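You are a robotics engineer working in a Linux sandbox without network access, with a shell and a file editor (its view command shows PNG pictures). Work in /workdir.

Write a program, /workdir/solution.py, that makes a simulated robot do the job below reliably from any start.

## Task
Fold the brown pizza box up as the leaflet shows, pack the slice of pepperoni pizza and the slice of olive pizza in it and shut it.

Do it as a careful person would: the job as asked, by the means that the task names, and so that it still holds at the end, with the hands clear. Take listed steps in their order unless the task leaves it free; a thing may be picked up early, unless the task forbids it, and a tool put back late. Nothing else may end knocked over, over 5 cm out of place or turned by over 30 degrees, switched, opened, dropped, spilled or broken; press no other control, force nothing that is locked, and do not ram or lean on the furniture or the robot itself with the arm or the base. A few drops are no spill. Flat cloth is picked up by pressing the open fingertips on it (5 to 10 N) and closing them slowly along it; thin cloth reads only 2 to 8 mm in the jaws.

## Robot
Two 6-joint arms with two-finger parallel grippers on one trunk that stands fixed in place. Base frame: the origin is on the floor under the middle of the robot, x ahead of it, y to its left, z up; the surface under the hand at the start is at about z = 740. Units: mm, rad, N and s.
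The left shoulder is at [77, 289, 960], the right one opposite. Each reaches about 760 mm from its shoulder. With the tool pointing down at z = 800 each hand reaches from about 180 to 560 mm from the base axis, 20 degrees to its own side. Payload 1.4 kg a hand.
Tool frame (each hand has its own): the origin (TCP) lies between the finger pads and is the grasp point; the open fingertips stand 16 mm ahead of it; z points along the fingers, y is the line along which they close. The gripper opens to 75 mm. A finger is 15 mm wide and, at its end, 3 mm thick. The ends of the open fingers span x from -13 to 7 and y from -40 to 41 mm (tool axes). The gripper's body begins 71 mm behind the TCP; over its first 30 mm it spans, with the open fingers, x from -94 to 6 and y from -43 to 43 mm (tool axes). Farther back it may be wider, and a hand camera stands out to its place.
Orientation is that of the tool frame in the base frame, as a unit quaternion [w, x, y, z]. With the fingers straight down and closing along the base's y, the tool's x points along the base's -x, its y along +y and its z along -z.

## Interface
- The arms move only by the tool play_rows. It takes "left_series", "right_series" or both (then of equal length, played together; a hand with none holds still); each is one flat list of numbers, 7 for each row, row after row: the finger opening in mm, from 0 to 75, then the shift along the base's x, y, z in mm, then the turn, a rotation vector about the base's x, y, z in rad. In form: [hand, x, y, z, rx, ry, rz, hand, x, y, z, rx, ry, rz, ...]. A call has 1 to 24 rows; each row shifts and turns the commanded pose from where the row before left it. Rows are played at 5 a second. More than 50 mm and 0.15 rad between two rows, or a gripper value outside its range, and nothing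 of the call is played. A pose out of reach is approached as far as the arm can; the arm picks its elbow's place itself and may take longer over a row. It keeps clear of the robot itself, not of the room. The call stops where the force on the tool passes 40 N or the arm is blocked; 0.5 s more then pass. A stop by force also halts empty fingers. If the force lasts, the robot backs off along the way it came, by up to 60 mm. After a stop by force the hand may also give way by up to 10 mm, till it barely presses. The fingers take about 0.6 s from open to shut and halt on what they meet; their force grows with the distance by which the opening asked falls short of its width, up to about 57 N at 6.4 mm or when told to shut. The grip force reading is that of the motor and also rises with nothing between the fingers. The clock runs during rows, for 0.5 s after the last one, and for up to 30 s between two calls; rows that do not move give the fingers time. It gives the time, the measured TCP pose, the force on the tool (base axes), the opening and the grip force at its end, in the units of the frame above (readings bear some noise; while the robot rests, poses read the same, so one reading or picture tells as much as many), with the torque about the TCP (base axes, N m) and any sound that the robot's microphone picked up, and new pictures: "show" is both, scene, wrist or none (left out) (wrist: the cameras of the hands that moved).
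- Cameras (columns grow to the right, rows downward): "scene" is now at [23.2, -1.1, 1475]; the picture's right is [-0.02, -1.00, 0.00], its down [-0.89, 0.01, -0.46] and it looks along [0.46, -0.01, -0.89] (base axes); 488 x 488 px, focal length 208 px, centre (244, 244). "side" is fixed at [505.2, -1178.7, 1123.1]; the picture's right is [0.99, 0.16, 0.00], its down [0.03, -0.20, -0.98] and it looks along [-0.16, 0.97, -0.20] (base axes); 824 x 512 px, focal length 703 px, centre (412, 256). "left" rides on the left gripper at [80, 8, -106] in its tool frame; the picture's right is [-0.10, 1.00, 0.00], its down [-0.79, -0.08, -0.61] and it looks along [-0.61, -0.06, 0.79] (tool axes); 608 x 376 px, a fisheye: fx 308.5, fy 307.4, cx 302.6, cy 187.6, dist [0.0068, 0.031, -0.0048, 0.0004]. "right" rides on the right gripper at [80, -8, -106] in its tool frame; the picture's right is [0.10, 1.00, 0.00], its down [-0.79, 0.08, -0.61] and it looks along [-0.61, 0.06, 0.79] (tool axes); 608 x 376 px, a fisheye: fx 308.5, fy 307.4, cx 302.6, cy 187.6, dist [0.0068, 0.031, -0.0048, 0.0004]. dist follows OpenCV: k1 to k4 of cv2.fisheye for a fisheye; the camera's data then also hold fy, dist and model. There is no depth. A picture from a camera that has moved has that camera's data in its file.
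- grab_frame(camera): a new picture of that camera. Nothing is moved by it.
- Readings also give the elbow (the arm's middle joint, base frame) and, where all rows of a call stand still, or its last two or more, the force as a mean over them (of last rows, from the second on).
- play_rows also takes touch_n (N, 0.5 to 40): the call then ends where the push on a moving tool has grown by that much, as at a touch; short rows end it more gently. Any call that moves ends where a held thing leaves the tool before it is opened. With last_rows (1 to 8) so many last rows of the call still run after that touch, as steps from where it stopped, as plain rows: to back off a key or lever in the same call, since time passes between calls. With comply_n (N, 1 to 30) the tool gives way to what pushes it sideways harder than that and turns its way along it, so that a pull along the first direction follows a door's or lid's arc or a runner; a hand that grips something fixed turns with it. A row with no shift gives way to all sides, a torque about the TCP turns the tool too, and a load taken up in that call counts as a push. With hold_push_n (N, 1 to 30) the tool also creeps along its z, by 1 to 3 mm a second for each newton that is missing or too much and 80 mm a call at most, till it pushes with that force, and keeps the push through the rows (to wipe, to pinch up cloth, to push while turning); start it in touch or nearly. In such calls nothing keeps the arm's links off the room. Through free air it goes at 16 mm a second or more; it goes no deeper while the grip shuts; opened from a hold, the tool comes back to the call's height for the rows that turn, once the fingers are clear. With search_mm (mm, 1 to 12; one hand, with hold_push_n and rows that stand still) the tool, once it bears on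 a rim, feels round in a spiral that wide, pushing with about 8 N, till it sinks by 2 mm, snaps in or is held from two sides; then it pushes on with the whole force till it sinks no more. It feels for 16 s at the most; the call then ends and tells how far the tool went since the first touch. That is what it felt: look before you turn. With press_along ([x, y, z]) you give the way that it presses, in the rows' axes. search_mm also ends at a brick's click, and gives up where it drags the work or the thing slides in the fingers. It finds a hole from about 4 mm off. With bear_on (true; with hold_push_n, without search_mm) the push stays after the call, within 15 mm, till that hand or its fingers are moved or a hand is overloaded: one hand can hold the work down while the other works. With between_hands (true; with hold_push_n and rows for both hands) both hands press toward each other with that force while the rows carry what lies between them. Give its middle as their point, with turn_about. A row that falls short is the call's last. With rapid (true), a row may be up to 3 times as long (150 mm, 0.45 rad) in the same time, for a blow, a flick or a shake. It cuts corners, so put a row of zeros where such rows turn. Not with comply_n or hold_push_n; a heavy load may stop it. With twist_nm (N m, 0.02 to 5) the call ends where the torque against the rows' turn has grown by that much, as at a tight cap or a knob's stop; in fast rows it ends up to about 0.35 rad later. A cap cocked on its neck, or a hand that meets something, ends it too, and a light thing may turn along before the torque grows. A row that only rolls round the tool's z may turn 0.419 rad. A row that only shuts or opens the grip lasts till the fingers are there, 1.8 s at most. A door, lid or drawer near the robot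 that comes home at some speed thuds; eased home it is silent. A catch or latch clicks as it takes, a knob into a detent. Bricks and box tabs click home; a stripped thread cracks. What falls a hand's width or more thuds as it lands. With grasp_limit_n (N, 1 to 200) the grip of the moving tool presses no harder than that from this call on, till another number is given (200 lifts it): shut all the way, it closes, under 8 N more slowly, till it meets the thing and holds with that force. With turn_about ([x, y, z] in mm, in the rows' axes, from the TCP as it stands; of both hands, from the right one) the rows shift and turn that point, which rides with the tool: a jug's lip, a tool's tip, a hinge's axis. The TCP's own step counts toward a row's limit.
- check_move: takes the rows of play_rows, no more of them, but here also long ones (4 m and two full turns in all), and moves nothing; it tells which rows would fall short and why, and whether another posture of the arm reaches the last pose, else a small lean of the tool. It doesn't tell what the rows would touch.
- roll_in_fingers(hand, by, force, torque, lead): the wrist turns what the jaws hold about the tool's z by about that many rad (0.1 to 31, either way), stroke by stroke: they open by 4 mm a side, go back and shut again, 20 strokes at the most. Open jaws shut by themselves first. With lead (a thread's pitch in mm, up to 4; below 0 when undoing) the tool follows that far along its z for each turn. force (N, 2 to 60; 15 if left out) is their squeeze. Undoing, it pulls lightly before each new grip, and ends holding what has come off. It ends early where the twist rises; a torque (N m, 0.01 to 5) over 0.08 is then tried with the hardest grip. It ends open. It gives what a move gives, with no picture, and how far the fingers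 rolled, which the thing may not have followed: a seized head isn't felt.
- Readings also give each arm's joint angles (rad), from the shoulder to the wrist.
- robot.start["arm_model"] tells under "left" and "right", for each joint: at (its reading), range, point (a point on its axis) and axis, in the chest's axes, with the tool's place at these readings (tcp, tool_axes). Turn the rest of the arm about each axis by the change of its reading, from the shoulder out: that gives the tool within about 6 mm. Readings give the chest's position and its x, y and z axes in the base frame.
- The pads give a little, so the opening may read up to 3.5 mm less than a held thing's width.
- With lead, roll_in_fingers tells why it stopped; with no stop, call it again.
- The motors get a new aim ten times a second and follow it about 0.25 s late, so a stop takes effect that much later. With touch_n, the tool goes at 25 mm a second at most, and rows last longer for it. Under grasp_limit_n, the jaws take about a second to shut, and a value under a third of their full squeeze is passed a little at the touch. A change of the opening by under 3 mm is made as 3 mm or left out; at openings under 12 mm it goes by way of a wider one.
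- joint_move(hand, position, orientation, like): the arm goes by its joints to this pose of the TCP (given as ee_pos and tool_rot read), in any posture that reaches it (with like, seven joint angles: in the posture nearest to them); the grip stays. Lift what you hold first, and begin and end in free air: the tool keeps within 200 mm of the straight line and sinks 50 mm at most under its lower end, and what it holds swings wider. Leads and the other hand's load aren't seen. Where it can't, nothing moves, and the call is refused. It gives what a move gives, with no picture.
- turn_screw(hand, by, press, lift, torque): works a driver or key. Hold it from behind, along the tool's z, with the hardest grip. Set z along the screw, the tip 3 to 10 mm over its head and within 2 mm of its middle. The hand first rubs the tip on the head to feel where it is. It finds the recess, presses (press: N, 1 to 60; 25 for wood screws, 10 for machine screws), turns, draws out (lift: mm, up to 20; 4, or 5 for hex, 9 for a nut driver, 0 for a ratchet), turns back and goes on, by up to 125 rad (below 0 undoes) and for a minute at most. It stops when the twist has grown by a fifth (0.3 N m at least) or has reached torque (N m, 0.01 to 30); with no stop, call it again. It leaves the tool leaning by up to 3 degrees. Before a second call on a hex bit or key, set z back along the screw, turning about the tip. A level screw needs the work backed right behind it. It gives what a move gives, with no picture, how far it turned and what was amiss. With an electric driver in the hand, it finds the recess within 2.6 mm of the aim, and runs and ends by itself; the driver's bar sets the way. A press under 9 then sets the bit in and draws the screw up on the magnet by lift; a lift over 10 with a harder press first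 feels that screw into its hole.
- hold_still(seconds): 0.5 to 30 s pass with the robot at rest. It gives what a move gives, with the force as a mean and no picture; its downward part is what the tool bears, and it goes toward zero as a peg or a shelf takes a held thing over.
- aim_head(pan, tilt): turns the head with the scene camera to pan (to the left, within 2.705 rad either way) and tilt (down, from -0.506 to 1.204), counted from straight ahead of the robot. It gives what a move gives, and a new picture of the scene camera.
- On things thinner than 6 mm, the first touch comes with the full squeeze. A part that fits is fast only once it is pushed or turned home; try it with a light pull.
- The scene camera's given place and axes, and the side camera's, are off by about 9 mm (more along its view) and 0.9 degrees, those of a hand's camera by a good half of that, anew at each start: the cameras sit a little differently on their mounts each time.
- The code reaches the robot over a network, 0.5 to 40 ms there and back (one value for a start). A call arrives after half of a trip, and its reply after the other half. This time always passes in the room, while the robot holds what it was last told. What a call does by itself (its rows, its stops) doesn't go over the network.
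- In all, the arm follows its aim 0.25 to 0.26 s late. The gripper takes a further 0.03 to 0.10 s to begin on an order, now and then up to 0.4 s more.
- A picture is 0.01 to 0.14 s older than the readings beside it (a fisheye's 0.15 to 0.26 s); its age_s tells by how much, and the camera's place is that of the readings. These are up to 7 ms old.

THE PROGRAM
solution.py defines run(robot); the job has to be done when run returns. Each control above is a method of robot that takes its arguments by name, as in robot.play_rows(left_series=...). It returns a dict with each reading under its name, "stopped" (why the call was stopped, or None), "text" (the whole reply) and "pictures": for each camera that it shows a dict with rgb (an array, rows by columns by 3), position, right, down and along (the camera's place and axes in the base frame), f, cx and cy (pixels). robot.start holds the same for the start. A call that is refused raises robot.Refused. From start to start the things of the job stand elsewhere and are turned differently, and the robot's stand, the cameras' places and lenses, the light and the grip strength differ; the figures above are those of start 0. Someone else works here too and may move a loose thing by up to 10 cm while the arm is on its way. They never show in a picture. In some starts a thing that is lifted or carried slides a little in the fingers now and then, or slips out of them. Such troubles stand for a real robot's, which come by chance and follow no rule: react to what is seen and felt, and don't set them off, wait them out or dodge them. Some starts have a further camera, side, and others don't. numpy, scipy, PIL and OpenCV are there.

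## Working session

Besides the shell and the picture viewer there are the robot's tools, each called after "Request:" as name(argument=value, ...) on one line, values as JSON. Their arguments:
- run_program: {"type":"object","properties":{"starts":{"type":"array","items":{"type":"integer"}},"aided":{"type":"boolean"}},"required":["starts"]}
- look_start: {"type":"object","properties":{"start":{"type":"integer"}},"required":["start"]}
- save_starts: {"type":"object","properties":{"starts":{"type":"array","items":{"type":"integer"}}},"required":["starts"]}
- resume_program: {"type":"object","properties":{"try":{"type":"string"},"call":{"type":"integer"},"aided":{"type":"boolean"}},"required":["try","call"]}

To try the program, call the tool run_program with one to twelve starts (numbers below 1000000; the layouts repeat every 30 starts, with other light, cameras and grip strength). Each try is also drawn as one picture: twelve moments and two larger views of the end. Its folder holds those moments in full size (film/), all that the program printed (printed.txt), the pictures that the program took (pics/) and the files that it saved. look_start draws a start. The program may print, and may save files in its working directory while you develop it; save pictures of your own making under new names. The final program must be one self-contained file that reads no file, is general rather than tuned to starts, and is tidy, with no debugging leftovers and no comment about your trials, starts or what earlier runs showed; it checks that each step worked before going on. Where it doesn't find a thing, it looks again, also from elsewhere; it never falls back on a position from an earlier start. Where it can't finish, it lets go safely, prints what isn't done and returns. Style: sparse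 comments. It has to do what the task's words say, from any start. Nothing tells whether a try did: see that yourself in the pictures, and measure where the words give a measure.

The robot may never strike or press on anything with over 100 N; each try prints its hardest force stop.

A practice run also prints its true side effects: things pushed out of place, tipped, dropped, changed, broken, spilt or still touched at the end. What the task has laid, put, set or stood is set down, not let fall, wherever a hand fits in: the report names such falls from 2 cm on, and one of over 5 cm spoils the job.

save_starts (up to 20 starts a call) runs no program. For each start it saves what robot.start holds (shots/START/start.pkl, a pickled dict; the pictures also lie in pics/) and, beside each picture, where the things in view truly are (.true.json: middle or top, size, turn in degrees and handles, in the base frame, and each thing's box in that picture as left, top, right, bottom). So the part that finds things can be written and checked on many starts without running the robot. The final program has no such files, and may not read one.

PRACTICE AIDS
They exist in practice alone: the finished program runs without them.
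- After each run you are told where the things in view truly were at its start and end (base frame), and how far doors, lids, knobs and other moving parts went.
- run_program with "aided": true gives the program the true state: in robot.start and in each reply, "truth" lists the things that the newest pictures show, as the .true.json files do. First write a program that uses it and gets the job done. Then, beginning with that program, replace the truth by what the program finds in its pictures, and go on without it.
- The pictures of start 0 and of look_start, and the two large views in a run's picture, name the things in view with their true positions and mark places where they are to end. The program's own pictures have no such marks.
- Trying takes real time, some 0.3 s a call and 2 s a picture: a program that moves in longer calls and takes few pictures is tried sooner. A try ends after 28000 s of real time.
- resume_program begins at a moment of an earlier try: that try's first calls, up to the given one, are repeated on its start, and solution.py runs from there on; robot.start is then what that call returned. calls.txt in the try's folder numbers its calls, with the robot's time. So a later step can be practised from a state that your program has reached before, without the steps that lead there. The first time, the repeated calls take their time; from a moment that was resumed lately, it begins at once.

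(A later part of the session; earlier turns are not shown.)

```bash
cd /workdir && cat src/g_job.py
```

```text
KINDS = "pepperoni", "olive"
SLICE_RIM = np.vstack([np.linspace((0, -49.5, 0), (side * 31.4, 44.4, 0), 12) for side in (1, -1)]
                      + [grid(range(-20, 21, 10), [49], [0])])
SIDES, FRONT_EARS, BACK_EARS, WINGS = (
    [(name, 1), (name, -1)] for name in ("side", "front ear", "back ear", "wing"))
FRONT = "front", "top", "inner"
ROLLED = dict.fromkeys((*FRONT, *SIDES, *FRONT_EARS), (90, 0))
UNROLLED = [{**dict(zip(FRONT, folds)), **dict.fromkeys(SIDES, (76, 3)), **dict.fromkeys(FRONT_EARS, (86, 7))}
            for folds in ([(46, 9), (45, 12), (52, 12)], [(45, 9), (38, 12), (5, 8)],
                          [(38, 10), (4, 5), (2, 3)], [(0, 0)] * 3)]
SHUT = {"back": (88, 1), "lid": (94, 3), "flap": (85, 0), **dict.fromkeys(WINGS, (93, 0))}
OPEN = [{"back": (back, 8), "lid": (lid, 8), "flap": (flap, 9)} for back, lid, flap in (
    (52, 55, 28), (52, 55, 58), (38, 42, 50), (42, 22, 58), (42, 2, 58), (18, 0, 58))]


def room_in_box(places):
    """How far slices at these places in the box keep from where the wings and the flap go."""
    return (vec(79, 80) - np.abs(placed(places, SLICE_RIM)[..., :2] - vec(0, 2))).min((-1, -2))


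def fingers_fit(place):
    """Whether the open fingers find room beside a slice at that place in the box."""
    return np.abs(placed(place, grid((-42, 42), (-10, 30), [0]))[:, :2]).max() < 84


def free_berths(taken):
    """The best place in the box for each turn of a slice, beside one that is or will be there."""
    berths = []
    for angle in rad(np.arange(0, 360, 30)):
        places = grid(*[np.arange(-48, 49, 6)] * 2, [angle])
        others = placed(places * vec(-1, -1, 1) + np.pi * Z if taken is None else taken[None], SLICE_RIM)
        between = norm(placed(places, SLICE_RIM)[:, :, None] - others[:, None], axis=-1).min((1, 2))
        room = np.minimum(room_in_box(places), between - 11)
        berths.append((places[room.argmax()], room.max()))
    return [(place, room) for place, room in berths if room > 1]


class Job(Rig):
    """The steps of the job; each looks first, acts, and tells whether it has worked."""

    def __init__(self, robot):
        super().__init__(robot)
        self.planner, self.lowered = Planner(self), False
        self.walls, self.laid, self.slices, self.board, self.leaflet = [], set(), {}, None, None

    def track(self, view, hinges=(), held=False):
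        return self.box.locate(view, hinges, held) > 0.3

    def still_picture(self, arm):
        arm.wait(2)
        self.play()
        return self.picture(arm.side)

    def box_picture(self, arm):
        """A hand's picture, in which other things of the card's colour are marked, too."""
        view = self.still_picture(arm)
        view.paint(view.free, placed(self.board, grid((-82, 0, 82), range(-132, 133, 66), (0, 22))), 0)
        if arm.load:
            (p, r), grip = arm.pose(), arm.load[0]
            rim = np.vstack([SLICE_RIM * vec(1.3, 1.2, 1) + height * Z for height in (-8, 24)])
            view.paint(view.free, p + (rim - grip.p) @ grip.r @ r.T, 0)
        return view

    def glance(self, arm, *hinges, held=False):
        return self.track(self.box_picture(arm), hinges, held)

    def look(self, arm, *hinges):
        before = self.box.place
        if not self.glance(arm, *hinges):
            raise Failed("the box can't be made out")
        if apart(before, self.box.place) > 40:
            raise Failed("the box has moved")

    def viewpoint(self, arm, spot, place=None, unlike=(), distances=(110, 160)):
        """Bring a hand's camera over a spot, in a posture near the present one or unlike some."""
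        ways = Viewer.ways(spot, distances)
        marks, q = self.planner.rate(arm, ways, self.box.place if place is None else place)
        marks += np.minimum(self.room(arm, q[:, 0]), 0) * 3
        if len(unlike):
            marks += 12 * np.min([norm((q[:, 0] - old) * vec(1, 1, 1, 1, 2, 0.6), axis=1)
                                  for old in unlike], 0)
        else:
            marks -= 3 * norm(q[:, 0] - arm.q, axis=1)
        if marks.max() < -60:
            raise OutOfReach(f"the {arm.side} camera can't get near")
        self.visit(arm, ways[marks.argmax()].pose, place)

    def inspect(self, arm, spot, *hinges):
        tried = []
        for _ in range(3):
            self.viewpoint(arm, spot, unlike=tried)
            if self.glance(arm, *hinges):
                return
            tried.append(arm.q)
        raise Failed("the box can't be made out")

    def turned_out(self, arm, hoped, *feared):
        """Look whether the box has the folds hoped for."""
        tried = []
        self.box.loosen(3)
        for _ in range(4):
            self.viewpoint(arm, vec(0, -40, 35), unlike=tried)
            state = self.box.recognise(self.box_picture(arm), (hoped, *feared), len(tried) < 2)
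            if state:
                return state is hoped
            tried.append(arm.q)
        raise Failed("the box can't be made out")

    def hand_for(self, place):
        return min(self.arms.values(), key=lambda arm: norm(arm.chain.foot[:2] - place[:2]))

    def overview(self):
        """A scene picture with the arms out of the way, and the box's place in it."""
        for arm in self.arms.values():
            self.park(arm)
        for pan, tilt in ((0.4, 1.1), (-0.4, 1.1), (0, 0.9), (0, 1.1)):
            scene = self.picture("scene")
            place, mark = find_box(scene, self.box.folds)
            if mark > 0.33:
                return scene, vec(*place[:2], wrap(place[2]))
            with suppress(self.robot.Refused, AttributeError):
                self.robot.aim_head(pan=pan, tilt=tilt)
        raise Failed("the box isn't in sight")

    def find_again(self):
        self.box.loosen(8)
        arm = self.hand_for(self.box.place)
        try:
            self.park(self.other(arm))
            self.inspect(arm, 20 * Z)
        except Failed:
            self.box.x[:3] = self.overview()[1]
            self.box.loosen(15)
            self.inspect(self.hand_for(self.box.place), 20 * Z)

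    def survey(self):
        """Find the things, and learn each arm's errors from how its camera sees the flat blank."""
        self.box = Tracker(self.arms)
        scene, first = self.overview()
        self.box.x[:3] = first
        self.box.update(scene, first)
        self.note_surroundings([scene])
        views = []
        for arm in sorted(self.arms.values(), key=lambda arm: -arm.sign * first[1]):
            tried = []
            spots = sorted(grid([0], (-110, -30, 50, 130, 210), [0]),
                           key=lambda spot: norm(placed(first, spot[None]) - arm.chain.foot))
            for spot in (spots[0], spots[3], spots[1], spots[2], spots[0], spots[1]):
                with suppress(OutOfReach):
                    self.viewpoint(arm, spot, unlike=tried, distances=(90, 140) if tried else (190,))
                    view = self.box_picture(arm)
                    self.box.see_fingertips(view)
                    views += [view] * self.box.calibrate(view, 48 if tried else 98)
                    tried.append(arm.q)
            self.park(arm)
        scene, last = self.overview()
        self.note_surroundings([scene, *views])
        return len(views) > 6 and apart(last, self.box.place) < 12

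    def note_surroundings(self, views):
        self.board, self.leaflet = None, None
        self.check_surroundings(views)
        self.edge = find_table_edge(views[0], self.box.place)

    def check_surroundings(self, views):
        self.board = find_board(views[0], self.box.frames(), self.board)[0]
        self.leaflet = find_leaflet(views, self.leaflet)[0]
        self.things = [leaflet_block(self.leaflet), *board_blocks(self.board)]

    def prepare(self, *roles, enough=-7, **options):
        """Choose the hands and ways for a step, and first slide the box to where they reach."""
        self.check_surroundings([self.picture("scene")])
        for _ in range(4):
            _, arms, ways, carry = self.planner.choose(roles, self.walls, enough, **options)
            if not arms:
                break
            if not carry:
                self.park(self.other(arms[-1]))
                return *arms, *ways
            self.carry(*carry)
            enough -= 8
        raise OutOfReach("the hands find no room")

    def carry(self, arm, way, path):
        self.park(self.other(arm))
        if self.walls:
            height = 29 if self.slices else 14
            rest = self.pinch(arm, way, way.wall, height)
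            hold = way.pose(height + 2)
        else:
            self.visit(arm, way.pose(72))
            self.look(arm)
            self.move(arm, way.pose(12), step=12)
            self.move(arm, way.pose(2, -8 * Z), rows=7)
            ahead = unit(vec(*(path[-1] - path[0])[:2], 0)) @ turn(Z, path[0, 2])
            hold = way.pose(2, 2.5 * ahead - 8 * Z)
        for place in path[1:]:
            self.move(arm, hold, place, step=10)
        self.settle(arm, 3)
        self.box.x[:3] = path[-1]
        self.box.loosen(5 if self.walls else 20)
        arm.withdraw(62, max(arm.opening, 45))
        if self.walls:
            self.box.expect(way.wall, rest, 5)
        if not self.glance(arm):
            self.find_again()

    def pinch(self, arm, way, wall, height, held=False):
        self.visit(arm, way.pose(72, 45, wall=wall, aside=6))
        if held:
            self.glance(arm, held=True)
        else:
            self.look(arm)
        aside = 0 if wall == "front" else 24 * np.cos(rad(self.box.angle(wall)))
        self.move(arm, way.pose(66, 45, wall=wall, aside=aside))
        self.settle(arm, 2.5)
        self.move(arm, way.pose(height, 45, wall=wall, aside=aside / 2), step=10)
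        self.settle(arm)
        self.move(arm, way.pose(height, wall=wall), rows=5)
        self.clench(arm, 8)
        arm.wait(2)
        self.play(grasp_limit_n=30)
        rest = self.box.angle(wall)
        self.box.loosen(4)
        self.box.expect(wall, 88, 3)
        return rest

    def crease(self, hinge, length, top, enough):
        arm, way = self.prepare(Creaser.ways(hinge))
        self.visit(arm, way.pose(0, 75, 22, 75))
        angles = []
        for _ in range(9):
            views = way.views()
            self.move(arm, views[self.planner.rate(arm, views, self.box.place)[0].argmax()].pose, step=15)
            self.look(arm, *{hinge} - self.box.fixed)
            angle = self.box.angle(hinge)
            if angle > enough:
                return True
            in_vain = sum(angle < earlier + 1.5 for earlier in angles)
            if in_vain > 2:
                raise Failed("the crease doesn't take")
            if self.planner.rate(arm, [way], self.box.place)[0][0] < -30 - way.cost:
                break
            angles.append(angle)
            reached = self.stroke(arm, way, length, angle * (angle > (20 if in_vain else 12)), top)
            self.box.expect(hinge, 0.58 * (reached - 16), 12)
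            self.box.loosen(4)
        return False

    def stroke(self, arm, way, length, angle, top):
        """Roll the panel up by its gripped edge or, once it is steep, sweep it over."""
        def put(*where, rows=1, step=30, **forces):
            self.move(arm, way.pose(*where, **forces), rows=rows, step=step)

        out, up = length * upward(angle)[1:]
        back, start, lean = min(70 - out, 44 if top < 160 else 48), 5.5 if angle < 4 else 1, 0
        put(start, 75, back, 62)
        put(start, 75, back, 16, step=10)
        self.settle(arm)
        put(start, 75, back, 7, step=6)
        put(start, 75, back, 5 if angle < 4 else 3, press=18, share=0, rows=3)
        width, reached = back + out, angle
        if angle < 30:
            for i, opening in enumerate(np.arange(72, width - 17, -3)):
                put(start * max(0.4, 1 - i / 11), max(opening, width - 2), back - min(i + 1, 2),
                    opening=opening, press=18, share=0, rows=1 + (opening < width + 4))
            self.play(grasp_limit_n=9)
            width, back = arm.width, np.clip(arm.width + 1 - out, back - 10, back + 5)
        elif angle < 45:
            put(0, width, back, press=23, rows=3)
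            self.play(grasp_limit_n=9)
        if angle < 45:
            put(0, width, back, opening=width - 9, press=23, pull=2)
            arm.wait(3)
            while lean < 31 and reached < 100:
                reached += 3
                _, x, z = back * Y + length * upward(reached)
                width = np.sqrt(max(x * x + z * z - up * up, 100))
                lean = deg(np.arctan2(z, x) - np.arctan2(up, width))
                put(-lean, width - 1, back, opening=width - 8, press=23, roll=min(270, lean * 15), pull=3)
            self.play(grasp_limit_n=16 if angle < 20 else 11)
        if reached - lean > 36 and back > 33:
            top = top if back > 43 else min(top, 132)
            for reached in (*np.arange(reached + 8, top, 8), top):
                reach = min(0.62 * length, 0.545 * back / np.sin(rad(max(reached, 92) - 33)))
                _, x, z = back * Y + reach * upward(reached) - 2 * upward(reached + 90) - CARD / 2 * Z
                over = reached > 115
                lean = min(33, lean + 8, deg(np.arctan2(z, x)) if over else 33)
                width = max((np.hypot(x, z) - 2) * over, (back * Y + length * upward(reached)) @ upward(lean))
                put(-lean, min(width, 75), back, press=np.interp(reached, [130, 170], [23, 18]),
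                    roll=np.interp(reached, [100, 160], [250, -60]), pull=3)
            arm.wait(2)
            self.play(grasp_limit_n=14)
            put(-lean, arm.width, back, press=11, rows=2)
            put(-25, back + 5, back, press=13, roll=100, rows=6)
            put(-12, 72, back, press=12, rows=3)
        arm.line(opening=75, rows=3)
        arm.withdraw(22)
        put(0, 75, back, 66, step=15)
        return reached

    def hold_down(self, arm, way):
        self.visit(arm, way.pose(60))
        self.clench(arm)
        self.move(arm, way.pose(16), step=15)
        self.move(arm, way.pose(5), step=5)
        self.move(arm, way.pose(1, 4), rows=4)
        self.move(arm, way.pose(0, 20))
        self.play()
        self.box.loosen(1.5)

    def fold_ear(self, hinge, enough):
        side, root = PANELS[hinge][:2]
        spots = [(0, -40), (0, 40), *grid((-60, 0, 60), (170, 240, -175)[:2 + (self.box.angle("front") < 10)])]
        arm, holder, way, hold = self.prepare(
            Sweeper.ways(hinge, self.box.folds), Presser.ways(spots, root), enough=-16)
        self.hold_down(holder, hold)
        self.visit(arm, way.hover(-12).off(15 * Z, 75))
        self.look(arm, side, hinge)
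        way.frame, start = panel_frames(None, self.box.folds)[side], self.box.angle(hinge) - 12
        self.move(arm, way.hover(start))
        self.clench(arm)
        self.move(arm, way.pose(start).off(6 * hinge[1] * X), step=10)
        self.settle(arm, 2.5)
        for angle in np.linspace(start, EAR_FOLD, 18):
< truncated lines 326-516 >
...s, p + PANELS[name][3] @ r.T, 0)
        for place in (self.slices[kind] for kind in KINDS if kind in self.slices):
            view.paint(view.redness, placed(place, 1.1 * SLICE_RIM + (self.floor_at(place) + SLICE_TOP) * Z), 0)
        return view

    def spot_slices(self, arm, kinds, near, span):
        view, found = self.slice_picture(arm), {}
        for kind in kinds:
            place, _ = find_slice(view, kind, self.floor_at(near), near, span)
            floor = self.floor_at(place)
            place, mark = find_slice(view, kind, floor, place, 30)
            rivals = [slice_score(view, other, floor)(place) for other in KINDS if other != kind]
            if mark > max(0.64, *rivals):
                found[kind] = place
        return found

    def find_slices(self):
        """Look for the slices on the board, in the box, and on the table round them."""
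        ends = [self.board + turn(Z, self.board[2]) @ (far * Y) for far in (70, -70)]
        between = [self.board + (self.box.place - self.board) * share for share in (0.35, 0.65)]
        likely = [self.board, self.box.place][::-1 if self.laid else 1]
        self.slices, tried = {}, []
        for again, spot in enumerate([*likely, *ends, *between] * 2):
            arm = self.hand_for(spot)
            self.park(self.other(arm))
            with suppress(OutOfReach):
                self.viewpoint(arm, 20 * Z, spot, tried * (again > 5), (140, 190))
                kinds = [*KINDS, UPTURNED] if again > 5 or UPTURNED in self.laid else KINDS
                missing = [kind for kind in kinds if kind not in self.slices]
                found = self.spot_slices(arm, missing, spot, 140)
                if CARD in map(self.floor_at, found.values()):
                    self.glance(arm)
                self.slices.update(found)
                tried.append(arm.q)
            if len(self.slices) >= len(KINDS):
                break
        return dict(list(self.slices.items())[:len(KINDS)])

    def pack(self):
        places = self.find_slices()
        inside = {kind: within(self.box.place, place) for kind, place in places.items()}
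        packed = [kind for kind in places if room_in_box(inside[kind]) > -1
                  and (kind in self.laid or not fingers_fit(inside[kind]))]
        if len(packed) == len(KINDS):
            return True
        kinds = [kind for kind in places if kind not in packed]
        if not kinds:
            raise Failed("a slice isn't in sight")
        kinds = [kind for kind in kinds if self.floor_at(places[kind]) == CARD] or kinds
        berths = free_berths(inside[packed[0]] if packed else None)
        if not berths:
            berths, kinds = free_berths(None), packed
        grips = Server.ways()
        marks = {(arm, kind): self.planner.rate(arm, grips, places[kind])[0]
                 for arm in self.arms.values() for kind in kinds}
        arm, kind = max(marks, key=lambda key: marks[key].max())
        best = marks[arm, kind].max()
        if best < -11 and any(self.rake(far, places[far]) for far in sorted(kinds, key=lambda k: places[k][0])):
            return False
        ways = [Server(*grip.grip, berth, -mark - room / 2) for berth, room in berths
                for grip, mark in zip(grips, marks[arm, kind]) if mark > best - 7]
        if not ways:
            raise Failed("a slice is out of reach")
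        self.serve(*self.prepare(ways, enough=-8, teams=[(arm,)]), kind, places[kind])
        return False

    def sight(self, arm, kind, place, floor):
        """The exact place of a slice that lies just under the fingers, or squashed between them."""
        view = self.still_picture(arm) if arm.load else self.slice_picture(arm)
        found, mark = gauge_slice(view, kind, place, floor, 0.88 if arm.load else 0.99)
        if mark < 0.69 - self.planner.caution / 100 or norm((found - place)[:2]) > 18:
            raise Failed("the slice has moved")
        return found

    def check_hold(self, arm, way, kind):
        """Note how far the slice has slid in the fingers, unless the camera sees it edge on."""
        self.play()
        if way.grip[1] < 20:
            p, r = arm.pose()
            spin = r @ way.r.T
            x, y, z = p - spin @ way.p
            place = vec(x, y, np.arctan2(spin[1, 0], spin[0, 0]))
            way.slip(within(place, self.sight(arm, kind, place, z - TABLE)))

    def serve(self, arm, way, kind, seen):
        self.visit(arm, way.hover(self.floor_at(seen)), seen)
        place = self.spot_slices(arm, [kind], seen, 100).get(kind)
        if place is None or apart(seen, place) > 35:
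            return
        self.take(arm, way, kind, place)
        self.visit(arm, way.entering(80))
        self.look(arm)
        with suppress(Failed):
            self.check_hold(arm, way, kind)
        if arm.width < 15:
            raise Failed("the slice has slipped out")
        self.move(arm, way.entering(40), step=12)
        self.move(arm, way.pose(37, 0, way.berth), step=5)
        self.settle(arm, 3.5)
        self.lay(arm, way, self.box.place + turn(Z, self.box.place[2]) @ way.berth)
        self.laid.add(kind)
        self.box.loosen(3)
        self.glance(arm)

    def take(self, arm, way, kind, place):
        floor = self.floor_at(place)
        gape = 57 if floor == CARD and not way.grip[0] else 65
        for height in (32, 18):
            self.move(arm, way.pose(floor + height, gape), place, step=10)
            self.settle(arm, 2)
            place = self.sight(arm, kind, place, floor)
        self.move(arm, way.pose(floor + 15, gape), place)
        self.move(arm, way.pose(floor, gape), place, step=4)
        self.settle(arm)
        self.laid.discard(kind)
        self.clench(arm, SOFT)
        # Fingertips that drag on the board stop short of the slice.
        self.move(arm, way.pose(floor + 4, 0), place, rows=3)
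        self.clench(arm, SOFT)
        if arm.width < 20:
            raise Failed("the fingers missed the slice")
        arm.load = way, place
        self.move(arm, way.pose(floor + 20, 0), place, step=4)
        self.check_hold(arm, way, kind)
        self.move(arm, way.pose(80, 0), place, step=12)

    def lay(self, arm, way, place):
        floor = self.floor_at(place)
        self.move(arm, way.pose(floor + 9, 0), place, step=10)
        self.settle(arm, 2)
        self.move(arm, way.pose(floor + 1, 0), place, step=3)
        self.play()
        arm.load = None
        arm.grip(arm.width + 12)
        self.play()
        self.move(arm, way.pose(floor + 20, arm.opening), place, step=7)
        self.move(arm, way.pose(85, arm.opening), place, step=15)

    def rake(self, kind, place):
        """Draw a slice over the board toward the arm; tells whether there was room for that."""
        arm = self.hand_for(place)
        middle = placed(place, vec(0, 12, 0)[None])[0]
        nearest = np.clip(within(self.board, arm.chain.foot), 42 - BOARD, BOARD - 42) * vec(1, 1, 0)
        away = middle - placed(self.board, nearest[None])[0]
        frame = vec(*middle[:2], np.arctan2(away[1], away[0]))
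        rim = (placed(place, SLICE_RIM) - middle) @ turn(Z, frame[2])
        edge = rim[np.abs(rim[:, 1]) < 16, 0].max() - 2
        ways = Raker.ways(edge, min(norm(away), 110))
        marks = self.planner.rate(arm, ways, frame)[0]
        if away @ unit(middle - arm.chain.foot) < 15 or marks.max() < -60 or self.floor_at(place) < BOARD[2]:
            return False
        way = ways[marks.argmax()]
        self.park(self.other(arm))
        self.visit(arm, way.pose(way.start, 52), frame)
        for height in (52, 18):
            self.move(arm, way.pose(way.start, height), frame, step=8)
            if apart(self.spot_slices(arm, [kind], place, 100).get(kind, place), place) > 30:
                break
        else:
            self.move(arm, way.pose(way.start), frame, step=4)
            self.settle(arm)
            self.move(arm, way.pose(way.end), frame, step=6)
            self.move(arm, way.pose(way.end + 8, 8), frame)
        arm.shift(50 * Z)
        self.play()
        return True

    def shut(self):
        arm, tucker, way, tuck = self.prepare(Lowerer.ways(), Tucker.ways(), enough=-10, moving="back")
        ajar = self.box.angle("lid") > 70
        self.inspect(tucker, vec(0, 0, 40), *["back"] * (not ajar))
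        with self.trying():
            if ajar:
                self.visit(tucker, tuck.pressing(70))
                self.press_lid(tucker, tuck)
            else:
                self.lower_lid(arm, tucker, way, tuck)
                self.tuck_flap(arm, tucker, way, tuck)
                self.press_lid(tucker, tuck)
                self.move(arm, way.backing().off(20 * Y))
                arm.shift(50 * Z)
            self.play()
        self.park(arm)
        return self.turned_out(tucker, SHUT, *OPEN) and self.box.angle("lid") > 85 and self.covered(tucker)

    def covered(self, arm):
        """Whether the slices are out of sight."""
        view = self.still_picture(arm)
        return all(find_slice(view, kind, CARD, self.box.place, 60)[1] < 0.64 for kind in self.slices)

    def lower_lid(self, arm, tucker, way, tuck):
        self.visit(tucker, tuck.holding().off(45 * upward(50, -1)))
        self.move(tucker, tuck.holding().off(10 * upward(50, -1)), step=10)
        self.settle(tucker, 1)
        self.move(tucker, tuck.holding().off(0), step=4)
        self.move(tucker, tuck.holding(), rows=4)
        self.play(grasp_limit_n=30)
        path = way.closing_again() if self.lowered else way.closing(max(2, self.box.angle("back") - 11))
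        self.visit(arm, path[0].off(60 * upward(55)))
        for pose in path:
            self.move(arm, pose, step=18)
        self.play()
        self.lowered = True
        tucker.withdraw(0)
        self.move(tucker, tuck.holding().off(vec(0, -60, 4)), step=15)
        self.play()
        self.box.expect("back", 90.5, 0.5)
        self.box.expect("lid", 57, 4)
        self.box.loosen(3)

    def tuck_flap(self, arm, tucker, way, tuck):
        self.visit(tucker, tuck.tucking(57, 55, 0).off(vec(0, -15, 40), 75))
        self.glance(tucker, "lid", "flap", held=True)
        lid, flap = self.box.angle("lid"), self.box.angle("flap")
        self.move(tucker, tuck.tucking(lid, flap, 0).off(25 * Z), rows=3)
        self.move(tucker, tuck.tucking(lid, flap - 14, 0), step=8)
        self.settle(tucker)
        for step in ((lid, flap + 6, 0.5), (lid + 3, flap + 16, 1.3)):
            self.move(tucker, tuck.tucking(*step), rows=3)
        self.play(grasp_limit_n=20)
        self.move(arm, way.lowering(60).off(vec(0, 25, 30)))
        self.move(arm, way.backing().off(vec(0, 15, 50)))
        self.move(arm, way.backing().off(8 * Y), step=12)
        self.settle(arm)
        self.move(arm, way.backing(), step=4)
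        self.play()
        for lid, flap, force in ((64, 80, 2.5), (68, 92, 3.6), (72, 104, 4.5), (76, 104, 4.5), (79, 101, 4)):
            self.move(tucker, tuck.tucking(lid, flap, force), rows=3)
            self.move(arm, way.backing(force * np.sin(rad(lid + flap - 90))), rows=3)
            self.insist(arm, tucker)
        self.move(arm, way.backing(), rows=3)

    def press_lid(self, tucker, tuck):
        self.move(tucker, tuck.pressing(14, 2.5, 46), step=8, rows=7)
        self.move(tucker, tuck.pressing(16, 2.5), rows=4)
        self.move(tucker, tuck.pressing(0, 3), rows=5)
        self.insist(tucker)
        tucker.withdraw(50)

    def let_go(self):
        """Put back what is held, and lift the fingers off the work."""
        for arm in self.arms.values():
            if arm.rows:
                arm.forget_plan()
        for arm in sorted(self.arms.values(), key=lambda arm: -arm.width):
            if arm.load:
                self.clench(arm, SOFT)
            if arm.load and arm.width > 15:
                way, place = arm.load
                if norm(arm.pose()[0][:2] - place[:2]) > 40:
                    self.move(arm, Pose(vec(*arm.pose()[0][:2], 85), arm.pose()[1]), np.zeros(3), step=12)
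                    self.visit(arm, way.pose(80, 0), place)
                    self.settle(arm, 3)
                self.lay(arm, way, place)
            arm.load = None
            if self.room(arm, arm.q_plan) < -5:
                arm.retreat()
            self.play(grasp_limit_n=20)

    def achieve(self, tries, step, *details):
        self.planner.caution, lost = 0, False
        for _ in range(tries):
            try:
                if lost:
                    self.let_go()
                    if step != self.survey:
                        self.find_again()
                lost = False
                if step(*details):
                    return True
            except TROUBLES as trouble:
                self.report(trouble)
                lost = True
        return False

    @contextmanager
    def trying(self):
        """After a move that fails, go on with the fingers clear of the work."""
        try:
            yield
        except TROUBLES as trouble:
            self.report(trouble)
            self.let_go()

    def report(self, trouble):
        print("Trouble:", trouble)
        self.planner.caution = 0 if isinstance(trouble, OutOfReach) else min(self.planner.caution + 5, 12)

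    def finish(self):
        for _ in range(3):
            with suppress(*TROUBLES):
                self.let_go()
                for arm in self.arms.values():
                    self.park(arm)
                return

    def make_room(self):
        self.prepare(Roller.ways(), SideHolder.ways(), enough=-11)
        return True

    def raise_side(self):
        sides = [hinge for hinge in SIDES if hinge not in self.walls]
        hinge = max(sides, key=lambda side: self.planner.choose([Creaser.ways(side)])[0])
        if self.crease(hinge, 48.2, 142, 72):
            self.walls.append(hinge)
        return len(self.walls) == 2

    def check_ears(self):
        arm = self.hand_for(placed(self.box.place, 80 * Y[None])[0])
        self.park(self.other(arm))
        self.inspect(arm, vec(0, 80, 25), *BACK_EARS)
        return all(self.box.angle(ear) > 80 or self.fold_ear(ear, 80) for ear in BACK_EARS)

    def steps(self):
        yield "find the things", 4, self.survey
        yield "raise the side walls", 14, self.raise_side
        yield "make room for the front wall", 4, self.make_room
        for ear in FRONT_EARS + BACK_EARS:
            yield f"fold the {ear[0]}s in", 6, self.fold_ear, ear, 76
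        yield "roll the front wall over", 5, self.fold_front
        yield "press its tabs home", 4, self.latch
        yield "keep the back ears in", 5, self.check_ears
        for wing in WINGS:
            yield "raise the lid's wings", 6, self.crease, wing, 38, 180, 84
        yield "raise the lid's flap", 5, self.crease, "flap", 39, 115, 48
        yield "raise the back wall", 5, self.raise_back
        yield "pack the slices", 14, self.pack
        yield "shut the lid", 6, self.shut
```

Request:
run_program(starts=[129,131,110,113,114,115,118,111,112,116,117,119], aided=true)

```text
start 129: the program ran to its end; ended at 1665 s after 746 calls; force stops 0; side effects: none; picture: runs/092_start129/film.png
truly, at the start (base frame, mm): brown pizza box middle [314.0, 79.0, 741.0], turned 11.0 degrees; slice of pepperoni pizza middle [350.0, -206.0, 761.0], turned 20.0 degrees; brown pizza box inside top [314.0, 81.0, 743.0], turned 11.0 degrees; slice of olive pizza middle [258.0, -261.0, 761.0], turned -158.0 degrees; wooden serving board middle [304.0, -234.0, 746.0], turned 120.0 degrees; brown pizza box inner wall middle [346.0, -88.0, 741.0], turned to 0.0 degrees (shut 90.0, open 0.0); brown pizza box right side middle [423.0, 100.0, 741.0], turned to 0.0 degrees (shut 90.0, open 0.0); brown pizza box back wall middle [292.0, 193.0, 741.0], turned to -0.0 degrees (shut 90.0, open 0.0); brown pizza box left side middle [205.0, 58.0, 741.0], turned to 0.0 degrees (shut 90.0, open 0.0); brown pizza box front wall middle [336.0, -35.0, 741.0], turned to -0.0 degrees (shut 90.0, open 0.0); brown pizza box wall top middle [341.0, -62.0, 741.0], turned to -0.0 degrees (shut 90.0, open 0.0); brown pizza box right back ear middle [401.0, 213.0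, 741.0], turned to 0.0 degrees (shut 90.0, open 0.0); brown pizza box left back ear middle [184.0, 171.0, 741.0], turned to 0.0 degrees (shut 90.0, open 0.0); brown pizza box right front ear middle [445.0, -16.0, 741.0], turned to -0.0 degrees (shut 90.0, open 0.0); brown pizza box left front ear middle [228.0, -57.0, 741.0], turned to -0.0 degrees (shut 90.0, open 0.0); brown pizza box lid middle [271.0, 301.0, 741.0], turned to 0.0 degrees (shut 90.0, open 0.0)
truly, at the end (base frame, mm): brown pizza box middle [325.0, 126.0, 741.0], turned 4.0 degrees; slice of pepperoni pizza middle [326.0, 94.0, 752.0], turned 64.0 degrees; brown pizza box inside top [325.0, 127.0, 743.0], turned 4.0 degrees; slice of olive pizza middle [332.0, 166.0, 752.0], turned -116.0 degrees; brown pizza box left back ear middle [259.0, 210.0, 766.0], turned to 89.5 degrees (shut 90.0, open 0.0); wooden serving board middle [304.0, -234.0, 746.0], turned 120.0 degrees; brown pizza box back wall middle [318.0, 218.0, 766.0], turned to 87.5 degrees (shut 90.0, open 0.0); brown pizza box right back ear middle [378.0, 218.0, 766.0], turned to 89.4 degrees (shut 90.0, open 0.0); brown pizza box lid middle [324.0, 133.0, 787.0], turned to 94.4 degrees (shut 90.0, open 0.0); brown pizza box left lid wing middle [244.0, 124.0, 768.0], turned to 92.4 degrees (shut 90.0, open 0.0); brown pizza box left side middle [238.0, 119.0, 766.0], turned to 89.5 degrees (shut 90.0, open 0.0); brown pizza box right lid wing middle [406.0, 136.0, 768.0], turned to 90.2 degrees (shut 90.0, open 0.0); brown pizza box right side middle [411.0, 132.0, 766.0], turned to 89.5 degrees (shut 90.0, open 0.0)
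truly, parts that move: brown pizza box inner wall turns from 90 (shut) to 0 (open) degrees: 0 at the start, 0 to 111.6 on the way, 89.9 at the end; brown pizza box right side turns from 90 (shut) to 0 (open) degrees: 0 at the start, 0 to 139.5 on the way, 89.5 at the end; brown pizza box back wall turns from 90 (shut) to 0 (open) degrees: -0 at the start, -0.7 to 90.5 on the way, 87.5 at the end; brown pizza box left side turns from 90 (shut) to 0 (open) degrees: 0 at the start, 0 to 137.2 on the way, 89.5 at the end; brown pizza box front wall turns from 90 (shut) to 0 (open) degrees: -0 at the start, -0.1 to 91.3 on the way, 89.4 at the end; brown pizza box wall top turns from 90 (shut) to 0 (open) degrees: -0 at the start, -0.3 to 93.4 on the way, 89.3 at the end; brown pizza box right back ear turns from 90 (shut) to 0 (open) degrees: 0 at the start, -8.3 to 172 on the way, 89.4 at the end; brown pizza box left back ear turns from 90 (shut) to 0 (open) degrees: 0 at the start, -3.7 to 172 on the way, 89.5 at the end

start 131: the program ran to its end; ended at 1538 s after 744 calls; force stops 0; side effects: none; picture: runs/092_start131/film.png
truly, at the start (base frame, mm): brown pizza box middle [357.0, 203.0, 741.0], turned -28.0 degrees; slice of pepperoni pizza middle [405.0, -140.0, 761.0], turned 128.0 degrees; brown pizza box inside top [358.0, 204.0, 743.0], turned -28.0 degrees; slice of olive pizza middle [486.0, -210.0, 761.0], turned -50.0 degrees; brown pizza box front wall middle [302.0, 101.0, 741.0], turned to -0.0 degrees (shut 90.0, open 0.0); brown pizza box right side middle [454.0, 150.0, 741.0], turned to 0.0 degrees (shut 90.0, open 0.0); brown pizza box wall top middle [289.0, 77.0, 741.0], turned to -0.0 degrees (shut 90.0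, open 0.0); brown pizza box left side middle [260.0, 256.0, 741.0], turned to 0.0 degrees (shut 90.0, open 0.0); brown pizza box right front ear middle [398.0, 47.0, 741.0], turned to -0.0 degrees (shut 90.0, open 0.0); brown pizza box inner wall middle [276.0, 53.0, 741.0], turned to 0.0 degrees (shut 90.0, open 0.0); brown pizza box back wall middle [412.0, 305.0, 741.0], turned to -0.0 degrees (shut 90.0, open 0.0); brown pizza box left front ear middle [204.0, 152.0, 741.0], turned to -0.0 degrees (shut 90.0, open 0.0); brown pizza box right back ear middle [509.0, 252.0, 741.0], turned to 0.0 degrees (shut 90.0, open 0.0); brown pizza box left back ear middle [315.0, 357.0, 741.0], turned to 0.0 degrees (shut 90.0, open 0.0); brown pizza box lid middle [465.0, 402.0, 741.0], turned to 0.0 degrees (shut 90.0, open 0.0); brown pizza box right lid wing middle [555.0, 357.0, 741.0], turned to 0.0 degrees (shut 90.0, open 0.0)
truly, at the end (base frame, mm): brown pizza box middle [332.0, 90.0, 741.0], turned -5.0 degrees; slice of pepperoni pizza middle [317.0, 58.0, 752.0], turned 55.0 degrees; brown pizza box inside top [332.0, 91.0, 743.0], turned -5.0 degrees; slice of olive pizza middle [375.0, 100.0, 752.0], turned 25.0 degrees; brown pizza box left back ear middle [280.0, 183.0, 766.0], turned to 89.5 degrees (shut 90.0, open 0.0); brown pizza box back wall middle [340.0, 182.0, 766.0], turned to 87.5 degrees (shut 90.0, open 0.0); brown pizza box right back ear middle [399.0, 173.0, 766.0], turned to 89.4 degrees (shut 90.0, open 0.0); brown pizza box left lid wing middle [251.0, 101.0, 767.0], turned to 93.2 degrees (shut 90.0, open 0.0); brown pizza box left side middle [245.0, 97.0, 766.0], turned to 89.6 degrees (shut 90.0, open 0.0); brown pizza box lid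 middle [332.0, 97.0, 786.0], turned to 94.6 degrees (shut 90.0, open 0.0)
truly, parts that move: brown pizza box front wall turns from 90 (shut) to 0 (open) degrees: -0 at the start, -0 to 91.3 on the way, 89.4 at the end; brown pizza box right side turns from 90 (shut) to 0 (open) degrees: 0 at the start, 0 to 138.9 on the way, 89.7 at the end; brown pizza box wall top turns from 90 (shut) to 0 (open) degrees: -0 at the start, -0.3 to 92.7 on the way, 90.3 at the end; brown pizza box left side turns from 90 (shut) to 0 (open) degrees: 0 at the start, 0 to 133.8 on the way, 89.6 at the end; brown pizza box right front ear turns from 90 (shut) to 0 (open) degrees: -0 at the start, -8.7 to 155.2 on the way, 89.6 at the end; brown pizza box inner wall turns from 90 (shut) to 0 (open) degrees: 0 at the start, 0 to 112.5 on the way, 88.9 at the end; brown pizza box back wall turns from 90 (shut) to 0 (open) degrees: -0 at the start, -0.3 to 90.5 on the way, 87.5 at the end; brown pizza box left front ear turns from 90 (shut) to 0 (open) degrees: -0 at the start, -0 to 171.5 on the way, 89.6 at the end

start 110: the program ran to its end; ended at 1435 s after 670 calls; force stops 0; side effects: none; picture: runs/092_start110/film.png
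truly, at the start (base frame, mm): brown pizza box middle [428.0, 278.0, 741.0], turned 24.0 degrees; slice of pepperoni pizza middle [538.0, -174.0, 761.0], turned -99.0 degrees; brown pizza box inside top [427.0, 280.0, 743.0], turned 24.0 degrees; slice of olive pizza middle [535.0, -67.0, 761.0], turned 83.0 degrees; brown pizza box left side middle [326.0, 233.0, 741.0], turned to 0.0 degrees (shut 90.0, open 0.0); brown pizza box left front ear middle [374.0, 126.0, 741.0], turned to -0.0 degrees (shut 90.0, open 0.0); brown pizza box front wall middle [474.0, 172.0, 741.0], turned to -0.0 degrees (shut 90.0, open 0.0); brown pizza box left back ear middle [280.0, 339.0, 741.0], turned to 0.0 degrees (shut 90.0, open 0.0); brown pizza box wall top middle [485.0, 147.0, 741.0], turned to -0.0 degrees (shut 90.0, open 0.0); brown pizza box back wall middle [381.0, 384.0, 741.0], turned to -0.0 degrees (shut 90.0, open 0.0); brown pizza box inner wall middle [496.0, 122.0, 741.0], turned to 0.0 degrees (shut 90.0, open 0.0); brown pizza box right side middle [529.0, 323.0, 741.0], turned to 0.0 degrees (shut 90.0, open 0.0); brown pizza box right front ear middle [576.0, 215.0, 741.0], turned to -0.0 degrees (shut 90.0, open 0.0); brown pizza box left lid wing middle [243.0, 447.0, 741.0], turned to 0.0 degrees (shut 90.0, open 0.0); brown pizza box right back ear middle [482.0, 428.0, 741.0], turned to 0.0 degrees (shut 90.0, open 0.0); brown pizza box lid middle [336.0, 485.0, 741.0], turned to 0.0 degrees (shut 90.0, open 0.0)
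truly, at the end (base frame, mm): brown pizza box middle [337.0, 175.0, 741.0], turned -4.0 degrees; slice of pepperoni pizza middle [312.0, 182.0, 752.0], turned -3.0 degrees; brown pizza box inside top [337.0, 177.0, 743.0], turned -4.0 degrees; slice of olive pizza middle [366.0, 163.0, 752.0], turned 176.0 degrees; brown pizza box left back ear middle [283.0, 268.0, 766.0], turned to 89.4 degrees (shut 90.0, open 0.0); brown pizza box back wall middle [343.0, 267.0, 766.0], turned to 87.5 degrees (shut 90.0, open 0.0); brown pizza box right back ear middle [402.0, 259.0, 765.0], turned to 89.5 degrees (shut 90.0, open 0.0); brown pizza box left lid wing middle [256.0, 186.0, 767.0], turned to 93.0 degrees (shut 90.0, open 0.0); brown pizza box left side middle [250.0, 181.0, 766.0], turned to 89.6 degrees (shut 90.0, open 0.0); brown pizza box lid middle [337.0, 182.0, 786.0], turned to 94.7 degrees (shut 90.0, open 0.0); brown pizza box right lid wing middle [418.0, 174.0, 767.0], turned to 90.7 degrees (shut 90.0, open 0.0); brown pizza box right side middle [422.0, 169.0, 766.0], turned to 90.9 degrees (shut 90.0, open 0.0); brown pizza box left front ear middle [273.0, 91.0, 766.0], turned to 89.6 degrees (shut 90.0, open 0.0); brown pizza box wall top middle [330.0, 87.0, 790.0], turned to 89.4 degrees (shut 90.0, open 0.0)
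truly, parts that move: brown pizza box left side turns from 90 (shut) to 0 (open) degrees: 0 at the start, 0 to 136.2 on the way, 89.6 at the end; brown pizza box left front ear turns from 90 (shut) to 0 (open) degrees: -0 at the start, -3.3 to 172 on the way, 89.6 at the end; brown pizza box front wall turns from 90 (shut) to 0 (open) degrees: -0 at the start, -0.4 to 91.3 on the way, 89.4 at the end; brown pizza box left back ear turns from 90 (shut) to 0 (open) degrees: 0 at the start, -3.3 to 171.3 on the way, 89.4 at the end; brown pizza box wall top turns from 90 (shut) to 0 (open) degrees: -0 at the start, -0.2 to 98.2 on the way, 89.4 at the end; brown pizza box back wall turns from 90 (shut) to 0 (open) degrees: -0 at the start, -0.2 to 90.5 on the way, 87.5 at the end; brown pizza box inner wall turns from 90 (shut) to 0 (open) degrees: 0 at the start, 0 to 108.7 on the way, 89.8 at the end; brown pizza box right side turns from 90 (shut) to 0 (open) degrees: 0 at the start, 0 to 137.5 on the way, 90.9 at the end

start 113: the program ran to its end; ended at 1704 s after 772 calls; force stops 0; side effects: none; picture: runs/092_start113/film.png
truly, at the start (base frame, mm): brown pizza box middle [307.0, 163.0, 741.0], turned -5.0 degrees; slice of pepperoni pizza middle [392.0, -207.0, 761.0], turned -150.0 degrees; brown pizza box inside top [307.0, 165.0, 743.0], turned -5.0 degrees; slice of olive pizza middle [474.0, -137.0, 761.0], turned 32.0 degrees; brown pizza box front wall middle [297.0, 48.0, 741.0], turned to -0.0 degrees (shut 90.0, open 0.0); brown pizza box right side middle [417.0, 154.0, 741.0], turned to 0.0 degrees (shut 90.0, open 0.0); brown pizza box wall top middle [295.0, 21.0, 741.0], turned to -0.0 degrees (shut 90.0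, open 0.0); brown pizza box left side middle [196.0, 172.0, 741.0], turned to 0.0 degrees (shut 90.0, open 0.0); brown pizza box right front ear middle [407.0, 37.0, 741.0], turned to -0.0 degrees (shut 90.0, open 0.0); brown pizza box inner wall middle [293.0, -6.0, 741.0], turned to 0.0 degrees (shut 90.0, open 0.0); brown pizza box back wall middle [316.0, 279.0, 741.0], turned to -0.0 degrees (shut 90.0, open 0.0); brown pizza box left front ear middle [187.0, 55.0, 741.0], turned to -0.0 degrees (shut 90.0, open 0.0); brown pizza box right back ear middle [426.0, 269.0, 741.0], turned to 0.0 degrees (shut 90.0, open 0.0); brown pizza box left back ear middle [206.0, 287.0, 741.0], turned to 0.0 degrees (shut 90.0, open 0.0); brown pizza box lid middle [325.0, 389.0, 741.0], turned to 0.0 degrees (shut 90.0, open 0.0); brown pizza box right lid wing middle [426.0, 384.0, 741.0], turned to 0.0 degrees (shut 90.0, open 0.0)
truly, at the end (base frame, mm): brown pizza box middle [369.0, 81.0, 741.0], turned -3.0 degrees; slice of pepperoni pizza middle [362.0, 47.0, 752.0], turned 58.0 degrees; brown pizza box inside top [369.0, 83.0, 743.0], turned -3.0 degrees; slice of olive pizza middle [376.0, 123.0, 752.0], turned -121.0 degrees; brown pizza box left back ear middle [314.0, 173.0, 766.0], turned to 89.5 degrees (shut 90.0, open 0.0); brown pizza box back wall middle [374.0, 174.0, 766.0], turned to 87.5 degrees (shut 90.0, open 0.0); brown pizza box right back ear middle [433.0, 166.0, 766.0], turned to 89.4 degrees (shut 90.0, open 0.0); wooden serving board middle [433.0, -172.0, 746.0], turned -50.0 degrees; brown pizza box left lid wing middle [288.0, 90.0, 768.0], turned to 93.7 degrees (shut 90.0, open 0.0)
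truly, parts that move: brown pizza box front wall turns from 90 (shut) to 0 (open) degrees: -0 at the start, -0.1 to 90.8 on the way, 89.4 at the end; brown pizza box right side turns from 90 (shut) to 0 (open) degrees: 0 at the start, 0 to 139 on the way, 89.6 at the end; brown pizza box wall top turns from 90 (shut) to 0 (open) degrees: -0 at the start, -0.2 to 98.3 on the way, 90.2 at the end; brown pizza box left side turns from 90 (shut) to 0 (open) degrees: 0 at the start, 0 to 134.8 on the way, 89.6 at the end; brown pizza box right front ear turns from 90 (shut) to 0 (open) degrees: -0 at the start, -8.1 to 172 on the way, 89.6 at the end; brown pizza box inner wall turns from 90 (shut) to 0 (open) degrees: 0 at the start, 0 to 110.7 on the way, 88.9 at the end; brown pizza box back wall turns from 90 (shut) to 0 (open) degrees: -0 at the start, -0.9 to 90.5 on the way, 87.5 at the end; brown pizza box left front ear turns from 90 (shut) to 0 (open) degrees: -0 at the start, -1.2 to 170.7 on the way, 89.6 at the end

start 114: the program ran to its end; ended at 1676 s after 788 calls; force stops 0; side effects: none; picture: runs/092_start114/film.png
truly, at the start (base frame, mm): brown pizza box middle [340.0, 200.0, 741.0], turned 7.0 degrees; slice of pepperoni pizza middle [507.0, -149.0, 761.0], turned -82.0 degrees; brown pizza box inside top [339.0, 201.0, 743.0], turned 7.0 degrees; slice of olive pizza middle [472.0, -47.0, 761.0], turned 100.0 degrees; brown pizza box right side middle [449.0, 213.0, 741.0], turned to 0.0 degrees (shut 90.0, open 0.0); brown pizza box back wall middle [326.0, 315.0, 741.0], turned to -0.0 degrees (shut 90.0, open 0.0); brown pizza box right back ear middle [435.0, 327.0, 741.0], turned to 0.0 degrees (shut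 90.0, open 0.0); brown pizza box front wall middle [353.0, 85.0, 741.0], turned to -0.0 degrees (shut 90.0, open 0.0); brown pizza box left side middle [230.0, 186.0, 741.0], turned to 0.0 degrees (shut 90.0, open 0.0); brown pizza box right front ear middle [463.0, 96.0, 741.0], turned to -0.0 degrees (shut 90.0, open 0.0); brown pizza box wall top middle [357.0, 57.0, 741.0], turned to -0.0 degrees (shut 90.0, open 0.0); brown pizza box left back ear middle [216.0, 301.0, 741.0], turned to 0.0 degrees (shut 90.0, open 0.0); brown pizza box inner wall middle [360.0, 31.0, 741.0], turned to 0.0 degrees (shut 90.0, open 0.0); brown pizza box left front ear middle [244.0, 70.0, 741.0], turned to -0.0 degrees (shut 90.0, open 0.0); brown pizza box lid middle [312.0, 424.0, 741.0], turned to 0.0 degrees (shut 90.0, open 0.0); brown pizza box right lid wing middle [412.0, 439.0, 741.0], turned to 0.0 degrees (shut 90.0, open 0.0)
truly, at the end (base frame, mm): brown pizza box middle [323.0, 107.0, 741.0], turned 3.0 degrees; slice of pepperoni pizza middle [360.0, 117.0, 752.0], turned 32.0 degrees; brown pizza box inside top [322.0, 109.0, 743.0], turned 3.0 degrees; slice of olive pizza middle [319.0, 72.0, 752.0], turned 63.0 degrees; brown pizza box left back ear middle [258.0, 192.0, 766.0], turned to 89.5 degrees (shut 90.0, open 0.0); brown pizza box back wall middle [318.0, 199.0, 766.0], turned to 87.5 degrees (shut 90.0, open 0.0); brown pizza box right back ear middle [378.0, 198.0, 766.0], turned to 89.5 degrees (shut 90.0, open 0.0); brown pizza box lid middle [322.0, 114.0, 786.0], turned to 94.7 degrees (shut 90.0, open 0.0); brown pizza box left lid wing middle [241.0, 107.0, 767.0], turned to 93.2 degrees (shut 90.0, open 0.0); brown pizza box left side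 middle [236.0, 103.0, 766.0], turned to 89.6 degrees (shut 90.0, open 0.0)
truly, parts that move: brown pizza box right side turns from 90 (shut) to 0 (open) degrees: 0 at the start, 0 to 138 on the way, 89.6 at the end; brown pizza box back wall turns from 90 (shut) to 0 (open) degrees: -0 at the start, -0.3 to 90.5 on the way, 87.5 at the end; brown pizza box right back ear turns from 90 (shut) to 0 (open) degrees: 0 at the start, -6.4 to 172 on the way, 89.5 at the end; brown pizza box front wall turns from 90 (shut) to 0 (open) degrees: -0 at the start, -0.3 to 90.9 on the way, 89.4 at the end; brown pizza box left side turns from 90 (shut) to 0 (open) degrees: 0 at the start, 0 to 134.2 on the way, 89.6 at the end; brown pizza box right front ear turns from 90 (shut) to 0 (open) degrees: -0 at the start, -6.4 to 169.9 on the way, 89.6 at the end; brown pizza box wall top turns from 90 (shut) to 0 (open) degrees: -0 at the start, -0.3 to 98.3 on the way, 89.6 at the end; brown pizza box left back ear turns from 90 (shut) to 0 (open) degrees: 0 at the start, -0.2 to 172 on the way, 89.5 at the end

start 115: the program ran to its end; ended at 1632 s after 795 calls; force stops 0; side effects: none; picture: runs/092_start115/film.png
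truly, at the start (base frame, mm): brown pizza box middle [401.0, 110.0, 741.0], turned -9.0 degrees; slice of pepperoni pizza middle [339.0, -191.0, 761.0], turned 108.0 degrees; brown pizza box inside top [401.0, 112.0, 743.0], turned -9.0 degrees; slice of olive pizza middle [390.0, -285.0, 761.0], turned -70.0 degrees; wooden serving board middle [365.0, -238.0, 746.0], turned -152.0 degrees; brown pizza box inner wall middle [373.0, -58.0, 741.0], turned to 0.0 degrees (shut 90.0, open 0.0); brown pizza box wall top middle [377.0, -31.0, 741.0], turned to -0.0 degrees (shut 90.0, open 0.0); brown pizza box left side middle [292.0, 128.0, 741.0], turned to 0.0 degrees (shut 90.0, open 0.0); brown pizza box left front ear middle [273.0, 12.0, 741.0], turned to -0.0 degrees (shut 90.0, open 0.0); brown pizza box front wall middle [382.0, -4.0, 741.0], turned to -0.0 degrees (shut 90.0, open 0.0); brown pizza box right front ear middle [491.0, -24.0, 741.0], turned to -0.0 degrees (shut 90.0, open 0.0); brown pizza box left back ear middle [311.0, 242.0, 741.0], turned to 0.0 degrees (shut 90.0, open 0.0); brown pizza box back wall middle [420.0, 224.0, 741.0], turned to -0.0 degrees (shut 90.0, open 0.0); brown pizza box right side middle [510.0, 92.0, 741.0], turned to 0.0 degrees (shut 90.0, open 0.0); brown pizza box left lid wing middle [339.0, 353.0, 741.0], turned to 0.0 degrees (shut 90.0, open 0.0); brown pizza box right back ear middle [529.0, 206.0, 741.0], turned to 0.0 degrees (shut 90.0, open 0.0)
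truly, at the end (base frame, mm): brown pizza box middle [316.0, 122.0, 741.0], turned -1.0 degrees; slice of pepperoni pizza middle [309.0, 93.0, 752.0], turned 59.0 degrees; brown pizza box inside top [316.0, 124.0, 743.0], turned -1.0 degrees; slice of olive pizza middle [323.0, 164.0, 752.0], turned -121.0 degrees; brown pizza box left back ear middle [259.0, 212.0, 766.0], turned to 89.5 degrees (shut 90.0, open 0.0); brown pizza box back wall middle [319.0, 215.0, 766.0], turned to 87.5 degrees (shut 90.0, open 0.0); wooden serving board middle [365.0, -238.0, 746.0], turned -152.0 degrees; brown pizza box right back ear middle [378.0, 209.0, 765.0], turned to 89.4 degrees (shut 90.0, open 0.0); brown pizza box lid middle [317.0, 129.0, 786.0], turned to 94.7 degrees (shut 90.0, open 0.0); brown pizza box left lid wing middle [235.0, 129.0, 767.0], turned to 92.6 degrees (shut 90.0, open 0.0); brown pizza box left side middle [230.0, 124.0, 766.0], turned to 89.6 degrees (shut 90.0, open 0.0); brown pizza box right lid wing middle [398.0, 125.0, 767.0], turned to 90.6 degrees (shut 90.0, open 0.0)
truly, parts that move: brown pizza box inner wall turns from 90 (shut) to 0 (open) degrees: 0 at the start, 0 to 104.4 on the way, 89.7 at the end; brown pizza box wall top turns from 90 (shut) to 0 (open) degrees: -0 at the start, -0.3 to 98.4 on the way, 89.5 at the end; brown pizza box left side turns from 90 (shut) to 0 (open) degrees: 0 at the start, 0 to 126.5 on the way, 89.6 at the end; brown pizza box left front ear turns from 90 (shut) to 0 (open) degrees: -0 at the start, -0 to 168.8 on the way, 89.6 at the end; brown pizza box front wall turns from 90 (shut) to 0 (open) degrees: -0 at the start, -0 to 91.3 on the way, 89.4 at the end; brown pizza box right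 front ear turns from 90 (shut) to 0 (open) degrees: -0 at the start, -4.9 to 170.6 on the way, 89.6 at the end; brown pizza box left back ear turns from 90 (shut) to 0 (open) degrees: 0 at the start, 0 to 172 on the way, 89.5 at the end; brown pizza box back wall turns from 90 (shut) to 0 (open) degrees: -0 at the start, -0.4 to 90.5 on the way, 87.5 at the end

start 118: the program ran to its end; ended at 1773 s after 836 calls; force stops 0; side effects: none; picture: runs/092_start118/film.png
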